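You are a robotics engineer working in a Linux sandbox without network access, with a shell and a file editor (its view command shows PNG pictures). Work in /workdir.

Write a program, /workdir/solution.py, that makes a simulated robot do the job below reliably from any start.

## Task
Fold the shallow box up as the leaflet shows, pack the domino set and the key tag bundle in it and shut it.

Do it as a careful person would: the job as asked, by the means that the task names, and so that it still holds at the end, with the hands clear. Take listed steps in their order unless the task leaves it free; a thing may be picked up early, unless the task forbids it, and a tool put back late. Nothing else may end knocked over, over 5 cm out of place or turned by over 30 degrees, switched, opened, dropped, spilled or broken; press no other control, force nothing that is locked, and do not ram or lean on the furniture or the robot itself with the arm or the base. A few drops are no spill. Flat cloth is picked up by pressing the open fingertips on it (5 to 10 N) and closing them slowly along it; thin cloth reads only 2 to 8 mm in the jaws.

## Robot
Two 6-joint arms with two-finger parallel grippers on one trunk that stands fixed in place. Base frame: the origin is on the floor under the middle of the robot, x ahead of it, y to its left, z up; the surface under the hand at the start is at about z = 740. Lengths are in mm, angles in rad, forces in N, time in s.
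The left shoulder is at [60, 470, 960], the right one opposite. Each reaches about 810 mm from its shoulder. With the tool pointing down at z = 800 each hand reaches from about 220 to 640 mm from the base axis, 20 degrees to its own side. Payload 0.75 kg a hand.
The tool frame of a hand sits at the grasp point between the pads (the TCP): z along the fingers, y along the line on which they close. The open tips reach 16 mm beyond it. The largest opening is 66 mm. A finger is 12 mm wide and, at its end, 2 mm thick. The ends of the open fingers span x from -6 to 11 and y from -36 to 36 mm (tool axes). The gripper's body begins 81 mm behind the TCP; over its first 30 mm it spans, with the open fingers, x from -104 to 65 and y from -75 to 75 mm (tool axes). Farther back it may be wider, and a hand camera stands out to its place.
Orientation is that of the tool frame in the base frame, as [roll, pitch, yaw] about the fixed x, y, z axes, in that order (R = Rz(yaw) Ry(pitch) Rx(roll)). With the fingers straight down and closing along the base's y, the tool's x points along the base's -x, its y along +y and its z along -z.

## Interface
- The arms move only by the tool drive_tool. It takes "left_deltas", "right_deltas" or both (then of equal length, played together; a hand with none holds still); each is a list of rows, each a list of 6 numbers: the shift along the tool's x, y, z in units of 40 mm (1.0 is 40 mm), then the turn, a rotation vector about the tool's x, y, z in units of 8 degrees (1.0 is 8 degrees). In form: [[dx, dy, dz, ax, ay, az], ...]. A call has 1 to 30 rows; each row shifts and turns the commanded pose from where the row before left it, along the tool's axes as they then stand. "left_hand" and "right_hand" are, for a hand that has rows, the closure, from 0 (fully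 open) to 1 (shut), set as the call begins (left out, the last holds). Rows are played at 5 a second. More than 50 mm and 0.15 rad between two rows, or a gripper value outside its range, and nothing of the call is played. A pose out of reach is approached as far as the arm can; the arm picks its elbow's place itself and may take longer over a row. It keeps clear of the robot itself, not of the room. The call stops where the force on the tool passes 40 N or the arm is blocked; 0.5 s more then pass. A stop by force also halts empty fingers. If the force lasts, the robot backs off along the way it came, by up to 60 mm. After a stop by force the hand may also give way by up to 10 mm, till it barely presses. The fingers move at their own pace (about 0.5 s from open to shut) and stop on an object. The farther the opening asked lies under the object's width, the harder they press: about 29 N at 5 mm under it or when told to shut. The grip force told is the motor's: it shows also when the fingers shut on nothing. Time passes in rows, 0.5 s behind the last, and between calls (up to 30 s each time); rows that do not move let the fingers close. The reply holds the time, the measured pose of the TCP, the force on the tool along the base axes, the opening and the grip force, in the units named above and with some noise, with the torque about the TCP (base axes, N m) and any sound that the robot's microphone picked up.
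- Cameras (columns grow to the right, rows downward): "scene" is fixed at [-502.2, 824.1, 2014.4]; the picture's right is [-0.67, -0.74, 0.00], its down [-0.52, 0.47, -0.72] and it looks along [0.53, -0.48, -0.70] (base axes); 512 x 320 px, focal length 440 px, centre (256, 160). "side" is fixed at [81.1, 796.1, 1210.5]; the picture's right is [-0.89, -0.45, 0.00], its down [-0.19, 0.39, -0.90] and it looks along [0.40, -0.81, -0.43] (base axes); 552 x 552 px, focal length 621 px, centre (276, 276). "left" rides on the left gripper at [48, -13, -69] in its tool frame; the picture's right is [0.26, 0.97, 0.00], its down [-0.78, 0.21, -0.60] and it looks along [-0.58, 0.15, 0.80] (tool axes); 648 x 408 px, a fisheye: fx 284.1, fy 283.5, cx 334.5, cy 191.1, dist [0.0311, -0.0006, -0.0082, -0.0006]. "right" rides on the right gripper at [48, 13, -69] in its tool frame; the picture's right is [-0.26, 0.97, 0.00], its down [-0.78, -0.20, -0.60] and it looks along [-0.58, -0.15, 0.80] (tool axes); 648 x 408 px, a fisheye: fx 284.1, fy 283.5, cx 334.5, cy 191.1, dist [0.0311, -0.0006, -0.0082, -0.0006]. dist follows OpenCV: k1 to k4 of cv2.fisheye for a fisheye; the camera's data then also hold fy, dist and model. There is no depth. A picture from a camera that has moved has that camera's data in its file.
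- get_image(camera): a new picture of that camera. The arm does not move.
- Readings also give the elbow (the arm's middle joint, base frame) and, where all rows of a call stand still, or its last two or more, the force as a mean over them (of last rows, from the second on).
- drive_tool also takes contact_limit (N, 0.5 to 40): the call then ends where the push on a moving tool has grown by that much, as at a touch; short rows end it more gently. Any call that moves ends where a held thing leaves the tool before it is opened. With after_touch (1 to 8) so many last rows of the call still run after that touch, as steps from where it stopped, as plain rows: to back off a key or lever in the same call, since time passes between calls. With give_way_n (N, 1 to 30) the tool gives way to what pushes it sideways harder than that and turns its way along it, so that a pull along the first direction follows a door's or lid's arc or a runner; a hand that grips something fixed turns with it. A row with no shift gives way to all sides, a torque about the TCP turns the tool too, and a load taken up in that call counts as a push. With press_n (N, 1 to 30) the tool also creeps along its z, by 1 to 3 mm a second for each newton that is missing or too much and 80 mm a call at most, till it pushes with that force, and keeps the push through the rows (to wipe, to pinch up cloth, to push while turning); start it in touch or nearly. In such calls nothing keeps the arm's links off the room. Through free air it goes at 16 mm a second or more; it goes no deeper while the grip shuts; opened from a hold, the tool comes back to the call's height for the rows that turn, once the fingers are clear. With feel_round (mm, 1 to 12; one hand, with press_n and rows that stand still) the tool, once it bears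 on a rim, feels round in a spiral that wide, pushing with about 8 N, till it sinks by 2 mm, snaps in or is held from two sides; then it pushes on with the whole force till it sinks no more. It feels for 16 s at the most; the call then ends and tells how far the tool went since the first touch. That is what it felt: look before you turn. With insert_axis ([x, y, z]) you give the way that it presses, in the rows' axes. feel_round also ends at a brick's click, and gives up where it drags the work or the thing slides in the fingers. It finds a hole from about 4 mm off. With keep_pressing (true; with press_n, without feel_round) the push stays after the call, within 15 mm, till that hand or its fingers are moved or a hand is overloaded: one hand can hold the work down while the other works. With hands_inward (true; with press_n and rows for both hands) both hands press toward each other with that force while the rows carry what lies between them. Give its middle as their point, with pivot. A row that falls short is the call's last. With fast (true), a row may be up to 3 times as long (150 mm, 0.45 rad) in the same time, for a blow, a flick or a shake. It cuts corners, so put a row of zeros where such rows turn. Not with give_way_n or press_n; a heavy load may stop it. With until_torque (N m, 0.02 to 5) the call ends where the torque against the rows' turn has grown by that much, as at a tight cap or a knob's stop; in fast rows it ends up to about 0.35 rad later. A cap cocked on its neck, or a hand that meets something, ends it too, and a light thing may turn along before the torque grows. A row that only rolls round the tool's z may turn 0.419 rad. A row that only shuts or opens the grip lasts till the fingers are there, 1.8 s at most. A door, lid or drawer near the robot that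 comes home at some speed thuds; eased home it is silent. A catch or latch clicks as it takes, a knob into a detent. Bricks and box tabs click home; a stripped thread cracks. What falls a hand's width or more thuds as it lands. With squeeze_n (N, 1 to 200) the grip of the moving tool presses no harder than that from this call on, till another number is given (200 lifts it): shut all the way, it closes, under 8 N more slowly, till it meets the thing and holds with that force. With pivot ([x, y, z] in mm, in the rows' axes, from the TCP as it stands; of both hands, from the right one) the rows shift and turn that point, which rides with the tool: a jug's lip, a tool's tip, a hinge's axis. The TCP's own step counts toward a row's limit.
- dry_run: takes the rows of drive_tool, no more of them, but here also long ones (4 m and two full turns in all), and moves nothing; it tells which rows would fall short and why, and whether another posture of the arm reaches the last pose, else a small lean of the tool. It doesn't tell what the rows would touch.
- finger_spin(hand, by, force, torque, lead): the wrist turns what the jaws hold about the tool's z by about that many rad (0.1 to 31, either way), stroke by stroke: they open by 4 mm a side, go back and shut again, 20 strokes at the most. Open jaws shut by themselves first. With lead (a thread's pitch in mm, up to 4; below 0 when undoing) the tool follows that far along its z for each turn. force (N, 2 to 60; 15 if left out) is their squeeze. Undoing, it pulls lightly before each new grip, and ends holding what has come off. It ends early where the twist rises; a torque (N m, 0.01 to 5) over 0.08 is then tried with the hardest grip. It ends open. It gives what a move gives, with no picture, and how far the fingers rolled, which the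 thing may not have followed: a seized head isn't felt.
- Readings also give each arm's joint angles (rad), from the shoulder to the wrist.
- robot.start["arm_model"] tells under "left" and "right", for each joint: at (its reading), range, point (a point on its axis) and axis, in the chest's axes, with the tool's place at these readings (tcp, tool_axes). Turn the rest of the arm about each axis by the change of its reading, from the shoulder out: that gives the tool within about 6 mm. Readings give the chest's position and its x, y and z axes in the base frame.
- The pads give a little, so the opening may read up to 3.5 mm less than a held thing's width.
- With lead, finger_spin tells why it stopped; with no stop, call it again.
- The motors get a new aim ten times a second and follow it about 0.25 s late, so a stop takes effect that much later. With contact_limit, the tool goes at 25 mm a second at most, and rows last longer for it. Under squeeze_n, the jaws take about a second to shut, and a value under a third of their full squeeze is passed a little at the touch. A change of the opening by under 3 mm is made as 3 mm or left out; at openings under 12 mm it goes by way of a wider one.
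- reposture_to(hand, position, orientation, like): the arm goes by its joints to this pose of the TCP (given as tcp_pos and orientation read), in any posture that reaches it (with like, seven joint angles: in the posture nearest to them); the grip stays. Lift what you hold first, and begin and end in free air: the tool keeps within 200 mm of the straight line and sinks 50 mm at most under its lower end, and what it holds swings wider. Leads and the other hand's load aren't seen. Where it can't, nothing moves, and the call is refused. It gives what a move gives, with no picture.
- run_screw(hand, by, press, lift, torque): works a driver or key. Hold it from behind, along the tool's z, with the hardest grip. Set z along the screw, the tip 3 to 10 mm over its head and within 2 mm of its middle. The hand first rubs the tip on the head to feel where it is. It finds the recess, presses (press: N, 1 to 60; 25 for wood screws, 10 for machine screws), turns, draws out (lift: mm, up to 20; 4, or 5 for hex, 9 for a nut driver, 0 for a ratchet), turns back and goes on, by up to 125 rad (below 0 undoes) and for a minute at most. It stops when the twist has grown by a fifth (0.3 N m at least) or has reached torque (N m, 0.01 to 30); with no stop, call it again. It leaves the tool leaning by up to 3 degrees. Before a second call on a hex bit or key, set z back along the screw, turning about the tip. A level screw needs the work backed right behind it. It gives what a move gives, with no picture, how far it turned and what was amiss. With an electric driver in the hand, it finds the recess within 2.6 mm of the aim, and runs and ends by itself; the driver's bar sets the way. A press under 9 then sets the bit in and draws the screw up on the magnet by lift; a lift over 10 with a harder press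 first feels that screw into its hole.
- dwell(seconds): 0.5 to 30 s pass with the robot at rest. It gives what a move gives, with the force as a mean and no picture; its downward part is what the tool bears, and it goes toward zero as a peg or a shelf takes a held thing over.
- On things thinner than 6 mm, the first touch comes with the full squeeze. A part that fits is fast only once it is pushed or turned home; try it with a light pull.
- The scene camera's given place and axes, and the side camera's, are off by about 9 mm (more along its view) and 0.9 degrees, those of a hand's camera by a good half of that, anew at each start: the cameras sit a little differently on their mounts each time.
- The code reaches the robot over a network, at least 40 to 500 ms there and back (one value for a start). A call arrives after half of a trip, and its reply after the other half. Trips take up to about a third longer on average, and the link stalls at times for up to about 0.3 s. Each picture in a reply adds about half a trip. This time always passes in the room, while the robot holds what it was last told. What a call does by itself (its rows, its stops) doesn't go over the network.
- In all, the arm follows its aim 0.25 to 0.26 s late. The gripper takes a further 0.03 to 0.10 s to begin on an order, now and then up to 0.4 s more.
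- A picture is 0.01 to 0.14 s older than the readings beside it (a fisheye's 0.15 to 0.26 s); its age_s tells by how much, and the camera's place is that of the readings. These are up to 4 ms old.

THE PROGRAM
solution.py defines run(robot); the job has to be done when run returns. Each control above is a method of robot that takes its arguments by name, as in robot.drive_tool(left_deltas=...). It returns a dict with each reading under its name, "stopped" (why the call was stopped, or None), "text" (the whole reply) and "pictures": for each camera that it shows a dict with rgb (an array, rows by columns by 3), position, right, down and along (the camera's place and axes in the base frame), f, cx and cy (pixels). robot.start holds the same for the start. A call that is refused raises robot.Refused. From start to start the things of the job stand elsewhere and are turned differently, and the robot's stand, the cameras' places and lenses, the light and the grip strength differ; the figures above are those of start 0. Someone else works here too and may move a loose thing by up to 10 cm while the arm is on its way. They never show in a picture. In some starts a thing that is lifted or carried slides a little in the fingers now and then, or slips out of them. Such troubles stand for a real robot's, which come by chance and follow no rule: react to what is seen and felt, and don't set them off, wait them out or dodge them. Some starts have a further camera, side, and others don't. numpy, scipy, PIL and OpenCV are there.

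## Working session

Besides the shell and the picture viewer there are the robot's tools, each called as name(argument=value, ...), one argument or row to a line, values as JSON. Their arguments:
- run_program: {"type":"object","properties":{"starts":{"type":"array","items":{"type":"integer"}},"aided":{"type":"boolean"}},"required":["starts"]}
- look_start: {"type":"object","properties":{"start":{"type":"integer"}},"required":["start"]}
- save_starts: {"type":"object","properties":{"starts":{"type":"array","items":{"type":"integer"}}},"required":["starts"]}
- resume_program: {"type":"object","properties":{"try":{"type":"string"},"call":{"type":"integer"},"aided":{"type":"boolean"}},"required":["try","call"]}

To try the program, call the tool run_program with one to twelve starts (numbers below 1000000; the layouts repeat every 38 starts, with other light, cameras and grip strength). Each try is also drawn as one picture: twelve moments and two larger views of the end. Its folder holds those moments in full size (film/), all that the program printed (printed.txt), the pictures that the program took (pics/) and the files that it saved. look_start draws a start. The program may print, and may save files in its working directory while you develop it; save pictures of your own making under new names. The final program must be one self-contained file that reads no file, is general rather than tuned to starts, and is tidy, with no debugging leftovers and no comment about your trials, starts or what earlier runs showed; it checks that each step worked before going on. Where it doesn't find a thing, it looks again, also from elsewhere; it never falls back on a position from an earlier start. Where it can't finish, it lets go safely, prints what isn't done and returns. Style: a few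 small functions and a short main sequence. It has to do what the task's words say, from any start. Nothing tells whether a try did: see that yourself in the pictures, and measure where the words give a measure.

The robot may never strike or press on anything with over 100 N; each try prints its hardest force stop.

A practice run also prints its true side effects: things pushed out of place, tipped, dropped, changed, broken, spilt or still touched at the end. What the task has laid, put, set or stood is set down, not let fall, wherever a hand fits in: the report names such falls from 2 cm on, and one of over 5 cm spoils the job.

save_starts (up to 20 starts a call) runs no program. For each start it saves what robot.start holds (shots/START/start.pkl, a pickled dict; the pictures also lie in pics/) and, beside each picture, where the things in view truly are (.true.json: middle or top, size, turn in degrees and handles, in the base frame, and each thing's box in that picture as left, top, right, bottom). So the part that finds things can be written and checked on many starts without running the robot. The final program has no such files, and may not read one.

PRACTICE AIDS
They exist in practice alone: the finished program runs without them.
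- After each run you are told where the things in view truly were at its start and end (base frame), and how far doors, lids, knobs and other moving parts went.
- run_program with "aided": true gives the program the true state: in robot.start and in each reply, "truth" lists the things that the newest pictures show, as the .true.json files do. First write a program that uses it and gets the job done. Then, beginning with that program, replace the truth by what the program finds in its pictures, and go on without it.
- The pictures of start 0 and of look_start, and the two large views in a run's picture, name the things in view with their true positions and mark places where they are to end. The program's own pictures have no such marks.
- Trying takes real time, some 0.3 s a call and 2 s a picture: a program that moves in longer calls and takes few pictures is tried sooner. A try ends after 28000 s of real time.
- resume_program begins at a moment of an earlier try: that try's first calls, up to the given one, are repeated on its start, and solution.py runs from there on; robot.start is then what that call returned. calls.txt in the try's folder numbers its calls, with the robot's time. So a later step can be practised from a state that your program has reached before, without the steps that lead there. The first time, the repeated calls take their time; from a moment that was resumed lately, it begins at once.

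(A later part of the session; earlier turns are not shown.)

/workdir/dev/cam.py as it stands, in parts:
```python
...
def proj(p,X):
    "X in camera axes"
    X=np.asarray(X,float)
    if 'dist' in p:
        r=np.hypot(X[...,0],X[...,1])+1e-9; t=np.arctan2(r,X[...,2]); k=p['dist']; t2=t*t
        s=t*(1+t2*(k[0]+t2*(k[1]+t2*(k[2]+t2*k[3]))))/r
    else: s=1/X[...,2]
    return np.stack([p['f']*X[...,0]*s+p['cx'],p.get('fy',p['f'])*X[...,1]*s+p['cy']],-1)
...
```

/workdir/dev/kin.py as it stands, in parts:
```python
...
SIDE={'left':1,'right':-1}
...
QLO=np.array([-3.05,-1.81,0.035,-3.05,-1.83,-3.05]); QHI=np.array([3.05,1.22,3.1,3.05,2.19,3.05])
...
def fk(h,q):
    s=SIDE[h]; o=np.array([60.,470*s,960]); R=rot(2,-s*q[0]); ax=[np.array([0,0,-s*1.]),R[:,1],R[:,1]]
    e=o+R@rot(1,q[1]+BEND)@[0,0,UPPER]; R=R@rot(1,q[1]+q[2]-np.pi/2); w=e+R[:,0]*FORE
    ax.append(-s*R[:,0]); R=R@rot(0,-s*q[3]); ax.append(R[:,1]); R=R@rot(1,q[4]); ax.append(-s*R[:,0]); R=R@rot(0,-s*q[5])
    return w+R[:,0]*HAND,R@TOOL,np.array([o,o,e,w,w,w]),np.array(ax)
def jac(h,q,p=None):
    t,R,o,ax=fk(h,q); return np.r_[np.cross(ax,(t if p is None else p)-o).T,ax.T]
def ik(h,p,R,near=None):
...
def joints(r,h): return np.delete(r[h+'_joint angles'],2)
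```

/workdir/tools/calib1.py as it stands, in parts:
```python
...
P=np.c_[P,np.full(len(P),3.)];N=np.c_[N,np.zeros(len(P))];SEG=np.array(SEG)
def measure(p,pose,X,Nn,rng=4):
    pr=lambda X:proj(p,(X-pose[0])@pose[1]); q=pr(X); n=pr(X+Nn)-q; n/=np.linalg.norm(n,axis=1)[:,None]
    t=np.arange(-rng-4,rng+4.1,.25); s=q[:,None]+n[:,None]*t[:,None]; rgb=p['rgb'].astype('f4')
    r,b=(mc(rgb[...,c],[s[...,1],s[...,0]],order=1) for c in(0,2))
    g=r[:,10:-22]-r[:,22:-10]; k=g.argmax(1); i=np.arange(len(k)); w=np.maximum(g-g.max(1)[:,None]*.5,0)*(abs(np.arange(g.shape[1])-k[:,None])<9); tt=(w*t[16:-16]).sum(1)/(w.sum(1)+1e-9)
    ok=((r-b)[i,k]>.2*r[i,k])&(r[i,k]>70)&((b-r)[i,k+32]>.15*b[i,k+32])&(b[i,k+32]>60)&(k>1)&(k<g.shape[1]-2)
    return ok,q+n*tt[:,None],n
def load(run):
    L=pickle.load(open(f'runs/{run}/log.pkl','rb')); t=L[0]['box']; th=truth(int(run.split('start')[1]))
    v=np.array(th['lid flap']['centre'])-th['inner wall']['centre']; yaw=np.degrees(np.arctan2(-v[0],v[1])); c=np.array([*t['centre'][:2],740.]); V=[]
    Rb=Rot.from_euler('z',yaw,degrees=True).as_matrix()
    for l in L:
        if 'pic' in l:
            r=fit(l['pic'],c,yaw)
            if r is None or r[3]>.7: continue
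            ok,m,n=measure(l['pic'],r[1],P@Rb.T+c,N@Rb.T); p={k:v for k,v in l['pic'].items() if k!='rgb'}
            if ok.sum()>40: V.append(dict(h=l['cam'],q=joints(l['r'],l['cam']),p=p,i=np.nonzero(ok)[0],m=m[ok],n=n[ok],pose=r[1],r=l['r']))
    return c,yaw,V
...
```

```bash
cd /workdir && sed -i "s/th\['lid flap'\]/th.get('lid flap',th['lid'])/" tools/calib1.py && python tools/calib1.py
```

```text
025_start0 [425.  19. 740.] -1.385917850812192 [141, 219, 164, 146, 125, 99, 111, 213, 133, 146, 207, 151, 185, 115, 132, 234, 115, 144, 77, 123, 187, 122, 173, 228, 215, 171, 166, 205, 153, 148, 151, 79, 151, 145, 92, 97, 180, 187, 129, 125, 123, 93, 130, 106, 121, 220, 186, 186, 137, 120, 141, 103]
left [ 48.73 -12.96 -70.23 -31.19 -23.98  72.36] [0.59 1.29 0.5  0.04 0.05 0.06]
right [ 47.63  12.73 -68.28 -25.71 -33.4  100.82] [0.43 0.58 0.26 0.05 0.05 0.04]
025_start18 [ 456. -136.  740.] 0.6121111078693054 [175, 301, 230, 183, 243, 202, 303, 173, 215, 119, 244, 150, 153, 300, 178, 191, 246, 249, 240, 245, 166, 228, 161, 217, 163, 155, 154, 220, 180, 163, 92, 243, 209, 131, 278, 179, 220, 192, 191, 94, 210, 187, 118, 134, 180, 235, 181, 162, 176, 278, 152, 124]
left [ 48.3  -13.59 -70.2  -31.15 -24.    72.36] [0.89 1.05 0.6  0.06 0.07 0.06]
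right [ 47.52  12.97 -67.94 -25.66 -33.42 100.87] [0.55 0.47 0.43 0.07 0.07 0.06]
025_start25 [457. -78. 740.] 10.950189736853396 [156, 263, 234, 171, 231, 200, 268, 166, 234, 134, 136, 284, 189, 188, 254, 239, 203, 221, 222, 136, 167, 160, 235, 237, 215, 171, 197, 155, 199, 222, 199, 179, 208, 208, 116, 108, 184, 208, 231, 167, 234, 184, 146, 107, 236, 182, 226, 194, 203, 180, 153, 238]
left [ 48.54 -12.46 -70.47 -31.21 -23.97  72.4 ] [0.95 0.81 0.36 0.05 0.07 0.05]
right [ 47.4   12.47 -68.45 -25.77 -33.39 100.81] [0.6  0.54 0.35 0.08 0.07 0.05]
```

```bash
cd /workdir && cat > tools/calib2.py <<'EOF'
import sys; sys.path.insert(0,'tools')
from calib1 import *
D=pickle.load(open('v/cal.pkl','rb'))
rv=lambda v:Rot.from_rotvec(v).as_matrix()
MT={'left':([48,-13,-69],rv(np.radians([-31.19,-23.98,72.37]))),'right':([48,13,-69],rv(np.radians([-25.71,-33.4,100.83])))}
def grav(h,q):
    t,R,o,ax=fk(h,q); lev=lambda j,p:np.cross(p-o[j],[0,0,-1])@ax[j]
    return np.array([(0.75*lev(j,o[3]+R[:,2]*90-R[:,0]*10)+(j<3)*0.7*lev(j,(o[2]+o[3])/2)+(j<2)*0.8*lev(j,(o[1]+o[2])/2))*0.0098 for j in range(6)])
def pose(h,v,x):
    g=v.setdefault('g',grav(h,v['q'])); dq=x[:6].copy()
    if len(x)>12: dq[1:]+=x[12:17]*g[1:]
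    if len(x)>17: dq[3:]+=x[17:20]*np.tanh(g[3:]/.02)
    t,R=fk(h,v['q']+np.radians(dq))[:2]; return t+R@(MT[h][0]+x[6:9]),R@rv(np.radians(x[9:12]))@MT[h][1]
if __name__=='__main__':
 for r,(c,yaw,V) in D.items():
    Rb=Rot.from_euler('z',yaw,degrees=True).as_matrix(); X=P@Rb.T+c
    for h in ('left','right'):
        W=[v for v in V if v['h']==h]
        def res(v,ps): return ((proj(v['p'],(X[v['i']]-ps[0])@ps[1])-v['m'])*v['n']).sum(1)
        for n in (12,17,20):
            sig=np.r_[[3]*6,[4]*3,[.5]*3,[1]*8][:n]
            f=least_squares(lambda x:np.concatenate([res(v,pose(h,v,x)) for v in W]+[x/sig*3]),np.zeros(n),loss='soft_l1'); x=f.x
            E=[]
            for v in W:
                ps=pose(h,v,x); t=fk(h,v['q'])[0]
                g=least_squares(lambda y:np.r_[res(v,(t+rv(y[3:]/57.3)@(ps[0]-t)+y[:3],rv(y[3:]/57.3)@ps[1])),y/10],np.zeros(6),loss='soft_l1'); E.append(np.r_[g.x,np.median(abs(g.fun))])
            print(r[4:],h[0],x.round(1),'px',np.median(abs(f.fun)).round(2),'view sd',np.sqrt(np.mean(np.square(E),0)).round(1))
EOF
time python tools/calib2.py
```

```text
start0 l [ 0.2  0.3 -0.3 -1.1  0.4 -2.6  0.5 -5.9 -2.   0.1 -0.2  0. ] px 0.65 view sd [ 6.7 18.5 18.2  3.4  3.8  3.4  0.2]
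start0 l [ 0.2  0.7 -0.5 -1.1  0.4 -2.6  0.7 -5.9 -2.1  0.  -0.2  0.  -0.   0.1 -0.2  0.1 -1.5] px 0.6 view sd [ 6.7 18.5 18.3  3.4  3.8  3.4  0.2]
start0 l [ 0.2  0.7 -0.5 -1.1  0.4 -2.6  0.6 -5.9 -2.2  0.  -0.2  0.  -0.   0.  -0.5  0.  -0.4  0.   0.  -0. ] px 0.6 view sd [ 6.7 18.6 18.3  3.4  3.8  3.4  0.2]
start0 r [-0.  -0.1 -0.   0.7 -0.8 -2.7  2.8 -4.2 -2.  -0.2 -0.3 -0. ] px 0.67 view sd [13.3 10.5 14.6  1.8  2.   1.4  0.2]
start0 r [-0.  -0.5  0.   0.7 -0.9 -2.7  2.4 -4.1 -1.3 -0.2 -0.3 -0.   0.   0.1  0.2 -0.1  0.7] px 0.62 view sd [13.3 10.5 14.7  1.8  2.   1.4  0.2]
start0 r [-0.  -0.5 -0.   0.7 -0.9 -2.7  2.4 -4.  -1.3 -0.2 -0.3 -0.   0.   0.1 -0.2 -0.   0.3  0.1 -0.   0. ] px 0.61 view sd [13.3 10.5 14.7  1.8  2.   1.4  0.2]
start18 l [ 0.8 -0.1  0.3 -0.9 -1.8  3.7 -8.9  1.   7.7 -0.1  0.3 -0. ] px 0.88 view sd [7.5 5.1 5.6 1.4 2.4 0.9 0.3]
start18 l [ 0.8 -0.4  0.5 -0.8 -1.7  3.7 -8.9  0.8  6.2 -0.1  0.4 -0.   0.1 -0.1 -0.6 -0.3  3.2] px 0.86 view sd [7.4 5.  5.6 1.4 2.4 0.9 0.3]
start18 l [ 0.8 -0.4  0.6 -0.8 -1.7  3.7 -8.9  0.7  6.4 -0.1  0.4 -0.   0.1 -0.2 -0.8 -0.2 -1.1  0.1  0.   0.3] px 0.81 view sd [7.4 5.  5.6 1.4 2.4 0.9 0.3]
start18 r [-0.2 -0.3  0.8  3.  -2.6  3.  -0.4 -5.5 -8.  -0.6  0.5  0. ] px 0.97 view sd [5.7 3.9 2.7 0.8 1.3 0.9 0.2]
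start18 r [-0.1 -1.7  0.6  2.8 -2.9  3.2 -0.8 -5.1 -5.  -0.6  0.5  0.   0.1  0.3  1.5 -0.7  2.7] px 0.74 view sd [5.  4.  2.3 0.9 1.1 0.9 0.2]
start18 r [-0.1 -1.7  0.6  2.8 -2.9  3.2 -0.8 -5.  -4.8 -0.6  0.5  0.   0.1  0.3  0.8 -0.7  4.2  0.1 -0.  -0. ] px 0.71 view sd [5.  4.  2.3 0.9 1.1 0.9 0.2]
start25 l [ 0.  -0.1  0.  -0.1  0.2 -0.3 -3.6  1.8  5.4 -0.1 -0.2 -0. ] px 0.65 view sd [7.2 5.6 4.3 1.1 1.4 1.1 0.3]
start25 l [ 0.   0.3 -0.3 -0.1  0.2 -0.3 -3.7  1.9  5.6 -0.1 -0.2 -0.  -0.1  0.1  0.1  0.2  1.4] px 0.62 view sd [7.2 5.6 4.3 1.  1.4 1.1 0.3]
start25 l [ 0.   0.2 -0.1 -0.1  0.2 -0.3 -3.7  1.8  5.6 -0.1 -0.2 -0.  -0.   0.  -0.3  0.3  0.   0.1 -0.   0.1] px 0.63 view sd [7.1 5.6 4.3 1.  1.4 1.1 0.3]
start25 r [-1.4 -0.7  1.   4.7 -1.1  0.1 -1.8 -2.1 -0.7  0.  -0.4  0. ] px 0.6 view sd [1.3 1.6 1.  0.3 0.5 0.2 0.2]
start25 r [-1.4 -1.7  1.   4.7 -1.2  0.1 -2.  -1.9  0.1  0.1 -0.3  0.   0.1  0.1  0.4 -0.1  3. ] px 0.48 view sd [1.1 1.5 1.1 0.3 0.4 0.2 0.2]
start25 r [-1.4 -1.7  1.   4.7 -1.3  0.1 -2.  -1.9  0.2  0.1 -0.3  0.   0.1  0.1  0.4  0.2  0.1  0.  -0.   0.1] px 0.46 view sd [1.1 1.5 1.1 0.3 0.4 0.2 0.2]
real	0m50.255s
user	1m12.366s
sys	0m0.100s
```

```bash
cd /workdir && cat > tools/calib3.py <<'EOF'
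import sys; sys.path.insert(0,'tools')
from calib2 import *
def res(v,ps): return ((proj(v['p'],(v['X']-ps[0])@ps[1])-v['m'])*v['n']).sum(1)
G={}
for r,(c,yaw,V) in D.items():
    Rb=Rot.from_euler('z',yaw,degrees=True).as_matrix(); X=P@Rb.T+c
    for h in ('left','right'):
        W=[dict(v,X=X[v['i']]) for v in V if v['h']==h]; n=17; sig=np.r_[[3]*6,[4]*3,[.5]*3,[1]*8][:n]; x=np.zeros(n)
        for it in range(2):
            x=least_squares(lambda x:np.concatenate([res(v,pose(h,v,x)) for v in W]+[x/sig*3]),x,loss='cauchy',f_scale=3-2*it).x
            W=[v for v in W if np.median(abs(res(v,pose(h,v,x))))<3.5]
        E=[]
        for v in W:
            ps=pose(h,v,x); t=fk(h,v['q'])[0]; k=abs(res(v,ps))<5
            g=least_squares(lambda y:np.r_[res(v,(t+rv(y[3:]/57.3)@(ps[0]-t)+y[:3],rv(y[3:]/57.3)@ps[1]))[k],y/[3,3,3,1,1,1]],np.zeros(6),loss='soft_l1',f_scale=.5); E.append(g.x)
        print(r[4:],h[0],len(W),x.round(1),'rms',np.sqrt(np.mean(np.square(E),0)).round(1)); G[r,h]=(W,x,np.array(E))
pickle.dump(G,open('v/cal3.pkl','wb'))
acc={}
for (r,h),(W,x,E) in G.items():
    for v in W:
        e=res(v,pose(h,v,x)); ps=pose(h,v,x); Rb=Rot.from_euler('z',D[r][1],degrees=True).as_matrix()
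        sc=((proj(v['p'],(v['X']+N[v['i']]@Rb.T-ps[0])@ps[1])-proj(v['p'],(v['X']-ps[0])@ps[1]))*v['n']).sum(1)
        for i,a in zip(v['i'],-e/sc): acc.setdefault((int(SEG[i,0]),int(SEG[i,1]*2)),[]).append(a)
print([(k,round(np.median(a),1).item()) for k,a in sorted(acc.items())])
EOF
time python tools/calib3.py
```

```text
start0 l 24 [ 0.2  0.6 -0.5 -1.1  0.4 -2.7  0.9 -5.5 -1.3  0.1 -0.3  0.  -0.   0.1 -0.2  0.3 -2.7] rms [3.2 5.  3.9 1.2 0.9 0.8]
start0 r 25 [ 0.  -0.4 -0.4  0.7 -0.9 -2.6  1.8 -3.2 -2.1 -0.1 -0.1 -0.   0.   0.2  0.1 -0.3 -0.1] rms [ 8.1  3.6 11.   1.5  1.9  1.1]
start18 l 25 [ 0.8 -0.4  0.4 -0.9 -1.8  3.7 -9.2  1.2  7.  -0.1  0.4 -0.   0.1 -0.1 -0.4 -0.4  3.7] rms [3.6 4.3 2.9 0.7 1.  0.8]
start18 r 26 [-0.1 -1.6  0.6  2.8 -2.9  3.2 -1.  -5.1 -5.2 -0.6  0.5  0.   0.1  0.3  1.4 -0.7  2.5] rms [3.9 2.5 2.2 0.3 0.9 0.3]
start25 l 24 [ 0.   0.2  0.1 -0.1  0.2 -0.4 -3.5  2.5  5.9  0.  -0.3  0.  -0.  -0.   0.1  0.2  2.4] rms [2.1 3.  1.3 0.5 0.5 0.5]
start25 r 26 [-1.4 -1.7  1.   4.7 -1.2  0.1 -2.  -1.8  0.   0.1 -0.3  0.   0.1  0.1  0.4 -0.1  3.8] rms [1.1 1.6 1.1 0.3 0.4 0.2]
[((0, 0), 0.1), ((0, 1), 0.2), ((1, 0), -0.1), ((1, 1), -0.0), ((2, 0), -0.0), ((2, 1), 0.0), ((3, 0), 0.4), ((3, 1), 0.3), ((4, 0), 0.3), ((4, 1), 0.4), ((5, 0), 0.3), ((5, 1), 0.2), ((6, 0), 0.2), ((6, 1), -0.0), ((7, 0), -0.2), ((7, 1), -0.3), ((8, 0), -0.5), ((8, 1), -0.4), ((9, 0), -0.2), ((9, 1), -0.1), ((10, 0), 1.0), ((10, 1), 1.2), ((11, 0), 0.6), ((11, 1), 0.7), ((12, 0), 0.5), ((12, 1), 0.5), ((13, 0), 0.9), ((13, 1), 0.8), ((14, 0), 0.6), ((14, 1), 1.0), ((15, 0), -0.3), ((15, 1), -0.1), ((16, 0), -0.3), ((16, 1), 0.1)]
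real	0m26.216s
user	0m36.799s
sys	0m0.096s
```

```bash
cd /workdir && cat > tools/calib4.py <<'EOF'
import sys; sys.path.insert(0,'tools')
from calib2 import *
def res(v,ps): return ((proj(v['p'],(v['X']-ps[0])@ps[1])-v['m'])*v['n']).sum(1)
G=pickle.load(open('v/cal3.pkl','rb')); G2={}
for (r,h),(W,x,E) in G.items():
    c,yaw,_=D[r]; Rb=Rot.from_euler('z',yaw,degrees=True).as_matrix(); X=P@Rb.T+c; W=[]
    for l in pickle.load(open(f'runs/{r}/log.pkl','rb')):
        if l.get('cam')==h:
            v=dict(q=joints(l['r'],h),p={k:a for k,a in l['pic'].items() if k!='rgb'}); ok,m,n=measure(l['pic'],pose(h,v,x),X,N@Rb.T,7)
            if ok.sum()>40: W.append(dict(v,X=X[ok],m=m[ok],n=n[ok],i=np.nonzero(ok)[0]))
    for n in (12,20):
        sig=np.r_[[3]*6,[4]*3,[.5]*3,[1]*8][:n]; y0=np.r_[x,0,0,0][:n]
        y0=least_squares(lambda x:np.concatenate([res(v,pose(h,v,x)) for v in W]+[x/sig*3]),y0,loss='soft_l1').x; E=[]
        for v in W:
            ps=pose(h,v,y0); t=fk(h,v['q'])[0]; k=abs(res(v,ps))<5
            g=least_squares(lambda y:np.r_[res(v,(t+rv(y[3:]/57.3)@(ps[0]-t)+y[:3],rv(y[3:]/57.3)@ps[1]))[k],y/[1,1,1,.3,.3,.3]],np.zeros(6),loss='soft_l1',f_scale=.5); E.append(g.x)
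        print(r[4:],h[0],len(W),y0.round(1),'rms',np.sqrt(np.mean(np.square(E),0)).round(1),'px',np.percentile([np.median(abs(res(v,pose(h,v,y0)))) for v in W],[50,90,100]).round(1))
    G2[r,h]=(W,y0,np.array(E))
pickle.dump(G2,open('v/cal4.pkl','wb'))
EOF
time python tools/calib4.py
```

```text
start0 l 26 [ 0.2  0.2 -0.2 -1.1  0.4 -2.6  0.3 -5.9 -1.2  0.  -0.1  0. ] rms [0.9 0.8 0.6 0.2 0.2 0.2] px [0.4 0.9 1.3]
start0 l 26 [ 0.2  0.5 -0.4 -1.1  0.4 -2.6  0.4 -6.  -1.5 -0.  -0.1  0.  -0.   0.1 -0.5  0.1 -0.   0.  -0.  -0. ] rms [1.  0.9 0.7 0.2 0.2 0.3] px [0.4 0.9 1. ]
start0 r 26 [ 0.  -0.1  0.   0.7 -0.8 -2.7  2.4 -3.4 -2.4 -0.1 -0.2 -0. ] rms [0.8 0.9 0.6 0.2 0.3 0.2] px [0.4 1.1 1.3]
start0 r 26 [ 0.  -0.5  0.1  0.7 -0.9 -2.6  2.1 -3.3 -1.7 -0.1 -0.2 -0.   0.   0.  -0.1  0.   0.1  0.1 -0.   0. ] rms [0.8 1.  0.6 0.2 0.2 0.2] px [0.5 1.  1.1]
start18 l 26 [ 0.8 -0.3  0.5 -0.8 -1.9  3.7 -7.8  0.4  9.1 -0.4  0.1 -0. ] rms [2.  1.2 2.5 0.6 0.9 0.2] px [0.7 1.3 2.3]
start18 l 26 [ 0.8 -2.   1.9 -0.8 -2.1  3.7 -7.9  0.4 10.2 -0.3  0.1 -0.   0.2 -0.3  0.1  0.7 -4.3  0.  -0.1  0.2] rms [2.  1.1 2.5 0.6 0.9 0.2] px [0.7 1.2 1.9]
start18 r 26 [-0.2 -0.5  1.   3.  -2.8  3.  -0.7 -5.  -6.9 -0.5  0.5  0. ] rms [2.8 1.5 1.6 0.3 0.9 0.2] px [0.9 1.6 2.2]
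start18 r 26 [-0.2 -1.5  0.6  2.8 -3.   3.2 -0.9 -4.8 -4.5 -0.5  0.5  0.   0.1  0.3  0.8 -0.7  4.4  0.1 -0.  -0. ] rms [2.3 1.4 1.5 0.3 0.7 0.2] px [0.8 1.  1.4]
start25 l 26 [-0.  -0.1  0.   0.   0.2 -0.4 -3.1  2.1  5.8 -0.  -0.3  0. ] rms [1.3 0.8 0.7 0.2 0.4 0.2] px [0.4 0.7 1.2]
start25 l 26 [-0.  -0.2  0.1 -0.   0.1 -0.4 -3.1  2.1  6.  -0.  -0.3  0.  -0.  -0.  -0.1 -0.   0.   0.   0.1  0.1] rms [1.3 0.8 0.7 0.2 0.4 0.2] px [0.4 0.7 1.2]
start25 r 26 [-1.4 -0.7  1.   4.7 -1.1  0.1 -1.7 -1.9 -0.5  0.1 -0.4  0. ] rms [1.  1.  0.7 0.2 0.3 0.1] px [0.5 0.9 1.2]
start25 r 26 [-1.4 -1.5  1.   4.7 -1.2  0.1 -1.9 -1.7  0.2  0.1 -0.3  0.   0.1  0.1  0.3  0.1 -0.   0.  -0.   0.1] rms [0.8 0.9 0.8 0.2 0.3 0.1] px [0.5 0.7 0.9]
real	0m23.828s
user	0m32.705s
sys	0m0.091s
```

```bash
cd /workdir
cat > dev/lib2.py <<'EOF'
import numpy as np, pickle, os, time
from scipy.spatial import cKDTree
rad=np.radians
A=lambda *v:np.array(v,float)
def rv(v): return Rot.from_rotvec(v).as_matrix()
def lg(R): return Rot.from_matrix(R).as_rotvec()
def Rz(a): return rv([0,0,rad(a)])
DOWN=np.diag([-1.,1,-1]); U,V,Z=np.eye(3)
def ori(az=0,tilt=0,yaw=0):
    a=rad(az); return rv(rad(tilt)*np.array([np.sin(a),-np.cos(a),0]))@Rz(yaw)@DOWN
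KP=np.array([46,300,280,25,200,15]); FRIC=np.array([2.6,12.8,6.5,3.5,3.8,2])/1000
def sag(h,q):
    t,R,o,ax=fk(h,q); lev=lambda j,p:np.cross(p-o[j],[0,0,-1])@ax[j]
    g=lambda j:(0.75*lev(j,o[3]+R[:,2]*90)+(j<3)*0.7*lev(j,(o[2]+o[3])/2)+(j<2)*0.8*lev(j,(o[1]+o[2])/2))*0.0098
    return np.array([0,-.0032*g(1),-.0022*g(2),0,0,0])
class W:
    def __init__(s,p,R=None,at=None,F=(0,0,0)): s.p=np.array(p,float); s.R=R; s.at=at; s.F=np.array(F,float)
TIP=A(2.5,0,16)
def tip(y): return A(2.5,y,16)
_n=np.linspace(0,1,9); _G=np.array([(a,b,c) for a in _n for b in _n for c in _n if (a in(0,1))+(b in(0,1))+(c in(0,1))>=1])
def _box(*r): r=np.array(r,float); return r[:,0]+_G*(r[:,1]-r[:,0])
_R=np.linspace(0,1,17)
def hull(h,w):
    f=_G[:,2:]; P={}
    fin=_box((-6,11),(0,2),(16,16))*f+(1-f)*_box((-22,23),(0,33),(-64,-64)); fin=np.r_[fin,_box((-20,20),(0,33),(-83,-64))[::3]]+[0,w/2,0]
    return dict(fin=np.r_[fin,fin*[1,-1,1]],rail=np.r_[_box((-20,16),(-75,0),(-100,-81)),_box((-20,16),(0,75),(-100,-81))],d405=_box((-107,-30),(-21,21),(-123,-95)),fish=_box((25,63),A(-10,10)-13*SIDE[h],(-90,-62)),motor=_box((-25,30),(-28,28),(-215,-100)))
def body(h,q,w):
    t,R,o,_=fk(h,q); P={k:t+v@R.T for k,v in hull(h,w).items()}
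    P['arm']=np.concatenate([np.linspace(o[2],o[3],25)+d*25 for d in np.r_[np.eye(3),-np.eye(3)]]); return P
class Bot:
    def __init__(s,robot):
        s.r=robot; s.last=robot and robot.start; s.log=[]; s.n=0; s.cmd={}; s.des={}; s.sg={}; s.F={}; s.at={}; s.q={}; s.v={}; s.w={'left':66,'right':66}
        s.dq={'left':rad([.2,.2,-.2,-1.1,.4,-2.6]),'right':rad([0,-.1,0,.7,-.8,-2.7])}; s.O=A(0,0,740); s.B=np.eye(3); s.tag=''; s.fail=0
    KEEP=('cmd','des','sg','F','at','q','v','w','O','B')
    def place(s,x,y,yaw): s.O=A(x,y,740); s.B=Rz(yaw)
    def meas(s,h): return fk(h,joints(s.last,h)+s.dq[h])[:2] if s.r else s.des[h]
    def here(s,h,at=None):
        p,R=s.meas(h); return (p+R@(s.at[h] if at is None else at)-s.O)@s.B
    def want(s,h):
        p,R=s.des[h]; return (p+R@s.at[h]-s.O)@s.B
    def force(s,h): return np.array(s.last[h+'_force'])@s.B if s.r else A(0,0,0)
    def torque(s,h): return np.array(s.last[h+'_ft_torque'])@s.B if s.r else A(0,0,0)
    def width(s,h): return s.last[h+'_width'] if s.r else s.w[h]
    def jump(s,h,w):
        at=TIP if w.at is None else np.array(w.at); R=s.B@w.R; p=s.O+s.B@w.p-R@at; q=ik(h,p,R); assert q is not None,(s.tag,h,p)
        qm=q-s.dq[h]; pc,Rc=fk(h,qm+sag(h,q))[:2]; assert (qm>QLO).all() and (qm<QHI).all(),(s.tag,h,qm)
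        if s.r: s.last=s.r.reposture_to(hand=h,position=pc.tolist(),orientation=Rot.from_matrix(Rc).as_euler('xyz').tolist(),like=np.insert(qm,2,0).tolist())
        s.cmd[h]=(pc,Rc); s.des[h]=(p,R); s.sg[h]=np.zeros(6); s.F[h]=np.zeros(3); s.at[h]=at; s.q[h]=s.v[h]=q; s.rec()
    def check(s,Q):
        n=max(len(v) for v in Q.values()); worst={}
        def note(k,d,lim,x=''):
            if d<lim and d<worst.get(k,(1e9,))[0]: worst[k]=(round(float(d),2 if abs(d)<1 else 0),x)
        for i in sorted({*range(0,n,2),n-1}):
            q={h:Q[h][i] if h in Q else s.q[h] for h in s.q}; P={h:body(h,q[h],s.w[h]) for h in q}
            for h in Q:
                note(h[0]+' reach',606-np.linalg.norm(np.subtract(*fk(h,q[h])[2][[3,0]])),10); note(h[0]+' joint',min((q[h]-QLO).min(),(QHI-q[h]).min()),.15,q[h].round(1)); note(h[0]+' wrist',abs(q[h][4]),.2)
                for k,X in P[h].items():
                    note(h[0]+' plate',np.maximum(X[:,0]-182,X[:,2]-834).min(),10,k); note(h[0]+' leaflet',(615+.4*(X[:,2]-740)-X[:,0]).min(),0,k)
                    if k!='fin': note(h[0]+' table',X[:,2].min()-743,8,k)
            if len(P)==2 and np.linalg.norm(P['left']['rail'][0]-P['right']['rail'][0])<420:
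                for k,X in P['left'].items():
                    T=cKDTree(X)
                    for k2,Y in P['right'].items(): note('hands',T.query(Y,distance_upper_bound=30)[0].min(),15,k+'-'+k2)
        if worst: print('!',s.tag,worst)
    def go(s,left=None,right=None,step=30,turn=6,hold=0,grip={},**kw):
        w={h:(list(v) if isinstance(v,list) else [v]) for h,v in(('left',left),('right',right)) if v is not None}
        m=max(len(v) for v in w.values()); n=np.ones(m,int); seg={}
        for h,v in w.items():
            v+=[v[-1]]*(m-len(v)); (p,R),F,at=s.des[h],s.F[h],s.at[h]; seg[h]=[]
            for i,x in enumerate(v):
                R1=R if x.R is None else s.B@x.R; at=at if x.at is None else np.array(x.at); a=p+R@at; t=lg(R.T@R1); b=s.O+s.B@x.p
                n[i]=max(n[i],np.ceil(np.linalg.norm(b-a)/step),np.ceil(np.degrees(np.linalg.norm(t))/turn))
                seg[h].append((a,b,R,t,at,F,s.B@x.F)); p,R,F=b-R1@at,R1,s.B@x.F
            s.at[h]=at
        rows={}; Q={}
        for h in w:
            rows[h]=[s.cmd[h]]; q,sg=s.q[h],s.sg[h]; Q[h]=[]
            for (a,b,R0,t,at,F0,F1),k in zip(seg[h],n):
                for f in np.arange(1,k+1)/k:
                    R=R0@rv(t*f); x=a+(b-a)*f; p=x-R@at; F=F0+(F1-F0)*f; q1=ik(h,p,R,q)
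                    assert q1 is not None and (q1>QLO).all() and (q1<QHI).all() and abs(q1-q).max()<.6,(s.tag,h,x.round(),R[:,2].round(2),q.round(2),q1)
                    q=q1; v=q+jac(h,q,x)[:3].T@F/1000/KP; sg=np.clip(sg+(v-s.v.get(h,v))/.002,-1,1); s.v[h]=v; Q[h].append(q)
                    rows[h].append(fk(h,v-s.dq[h]+sag(h,q)+sg*FRIC)[:2])
            s.cmd[h]=rows[h][-1]; s.q[h]=q; s.sg[h]=sg; s.des[h]=(p,R); s.F[h]=F
        s.w.update({h:max(g,0) for h,g in grip.items()})
        if not s.r: return s.check(Q)
        D={h:[(R0.T@(p1-p0),lg(R0.T@R1)) for (p0,R0),(p1,R1) in zip(r,r[1:])] for h,r in rows.items()}
        K=np.max([[np.ceil(max(np.linalg.norm(d)/48,np.linalg.norm(t)/.145,.01)) for d,t in r] for r in D.values()],0).astype(int)
        rows={h:[np.r_[rv(-t*j/k)@d/40/k,np.degrees(t)/8/k].tolist() for (d,t),k in zip(r,K) for j in range(k)]+[[0.]*6]*hold for h,r in D.items()}
        for i in range(0,K.sum()+hold,30):
            a={h+'_deltas':r[i:i+30] for h,r in rows.items()}
            a.update({h+'_hand':1-g/66 for h,g in grip.items()})
            s.last=s.r.drive_tool(**a,**kw)
            assert 'out of reach' not in s.last['text'],s.last['text'][-400:]
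            if s.last['stopped']:
                print('STOP',s.n,s.tag,s.last['stopped'][:90]); s.rec(); raise SystemExit
            s.rec()
    def rec(s,**k):
        s.n+=1
        if s.r: s.log.append(dict(n=s.n,**{a:getattr(s,a).copy() for a in s.KEEP},r={k:v for k,v in s.last.items() if k not in('pictures','arm_model')},**k))
    def resume(s,run,n=None):
        L=pickle.load(open(f'/workdir/runs/{run}/log.pkl','rb')); n=n or len(L); l=L[n-1]; s.last=l['r']
        for a in s.KEEP: setattr(s,a,l[a])
        s.log=[{}]*n; s.n=n
    def pic(s,cam,tag=''):
        r=s.r.get_image(camera=cam); s.rec(pic=r['pictures'][cam],cam=cam,tag=tag,truth=r.get('truth')); return r
    def save(s):
        if s.r: pickle.dump(s.log,open('log.pkl','wb'))
    def look(s,tag,cam='side',hs=(),sync=False):
        if not s.r: return {}
        r=s.pic(cam,tag); I=lambda v:str(np.round(v).astype(int).tolist()).replace(' ','')
        ab=lambda n:''.join(w[0] for w in n.split()[2:]).upper() if n!='shallow box lid' else 'lid'
        o={ab(t['name']):round(t['now']) for t in r['truth'] if 'now' in t}; b=[t for t in r['truth'] if t['name']=='shallow box']
        print(s.n,tag,*[f"{h[0]}{I(s.here(h))} e{I(s.here(h)-s.want(h))} F{I(s.force(h))} w{s.width(h):.0f}" for h in hs],*[f'{k}{v}' for k,v in sorted(o.items()) if abs(v)>1],f"box{I(b[0]['centre'])} {b[0]['yaw']:.0f} {b[0]['tilt']}" if b else '')
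        if sync and b: s.place(*b[0]['centre'][:2],b[0]['yaw'])
        return o
np.set_printoptions(suppress=True,formatter={'float':lambda v:f'{v:g}'})
EOF
cat > dev/e15.py <<'EOF'
def drag(b,h,x,y,yaw,grab=(0,0),R=None):
    g=A(*grab,0); R=ori(-90*SIDE[h],30,-90*SIDE[h]) if R is None else R
    b.go(**{h:[W(g+[0,0,70],R,TIP),W(g+[0,0,10])]},grip={h:66},turn=8); b.go(**{h:[W(g+[0,0,3]),W(g+[0,0,3],F=[0,0,-10])]},step=4)
    b.place(x,y,yaw); b.go(**{h:W(g+[0,0,3],R,F=[0,0,-10])},step=10,turn=2,hold=1); b.go(**{h:[W(g+[0,0,3]),W(g+[0,0,70])]})
def run(robot):
    b=Bot(robot); b.place(425,19,-1.3)
    try:
        b.jump('left',W([-50,250,150],ori(-90,20,-90))); b.jump('right',W([0,-100,120],ori(90,30,90)))
        b.tag='drag'; drag(b,'right',400,-85,0,(0,-40)); b.look('dragged',sync=True)
        b.tag='Z'; h='right'; o=U; H=A(76.5,-55,0); a=np.cross(o,Z); R0=ori(0,0,90); sg=np.sign(R0[:,1]@o)
        Rf=lambda f:rv(a*rad(f))@R0
        b.go(right=[W(H+[25,0,60],Rf(-5),TIP),W(H+[25,0,8])],turn=8)
        for f in (-5,-4,-3,-2,-1,0,1,-2):
            b.go(right=W(H+[25,0,1.5],Rf(f),F=[0,0,-22]),step=3,hold=2)
            if robot: print(f,b.here(h,tip(sg*34)).round(1),b.here(h,tip(-sg*34)).round(1),b.force(h).round(),b.torque(h).round(2))
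        b.look('down','right',[h])
        b.go(right=W(H+[25,0,1.5],F=[0,0,-25]),grip={h:0},squeeze_n=12,hold=6); b.look('squeezed','right',[h]); w=b.width(h) if robot else 58
        at=tip(-sg*(w/2+1)); p=b.here(h,at); p[2]=3
        for f in (5,12,20,28,36,44):
            b.go(right=W(p,Rf(f),at,F=[0,0,-25]),turn=2); b.look(f'f{f}','right',[h])
        b.go(right=W(p,F=[0,0,-10]),grip={h:66},hold=2); b.go(right=[W(p),W(p+[0,0,60],Rf(20))]); b.look('rest','side')
    finally: b.save()
if __name__=='__main__': run(None)
EOF
cat dev/kin.py dev/lib2.py dev/e15.py > solution.py; python solution.py
```

```text
(no output)
```

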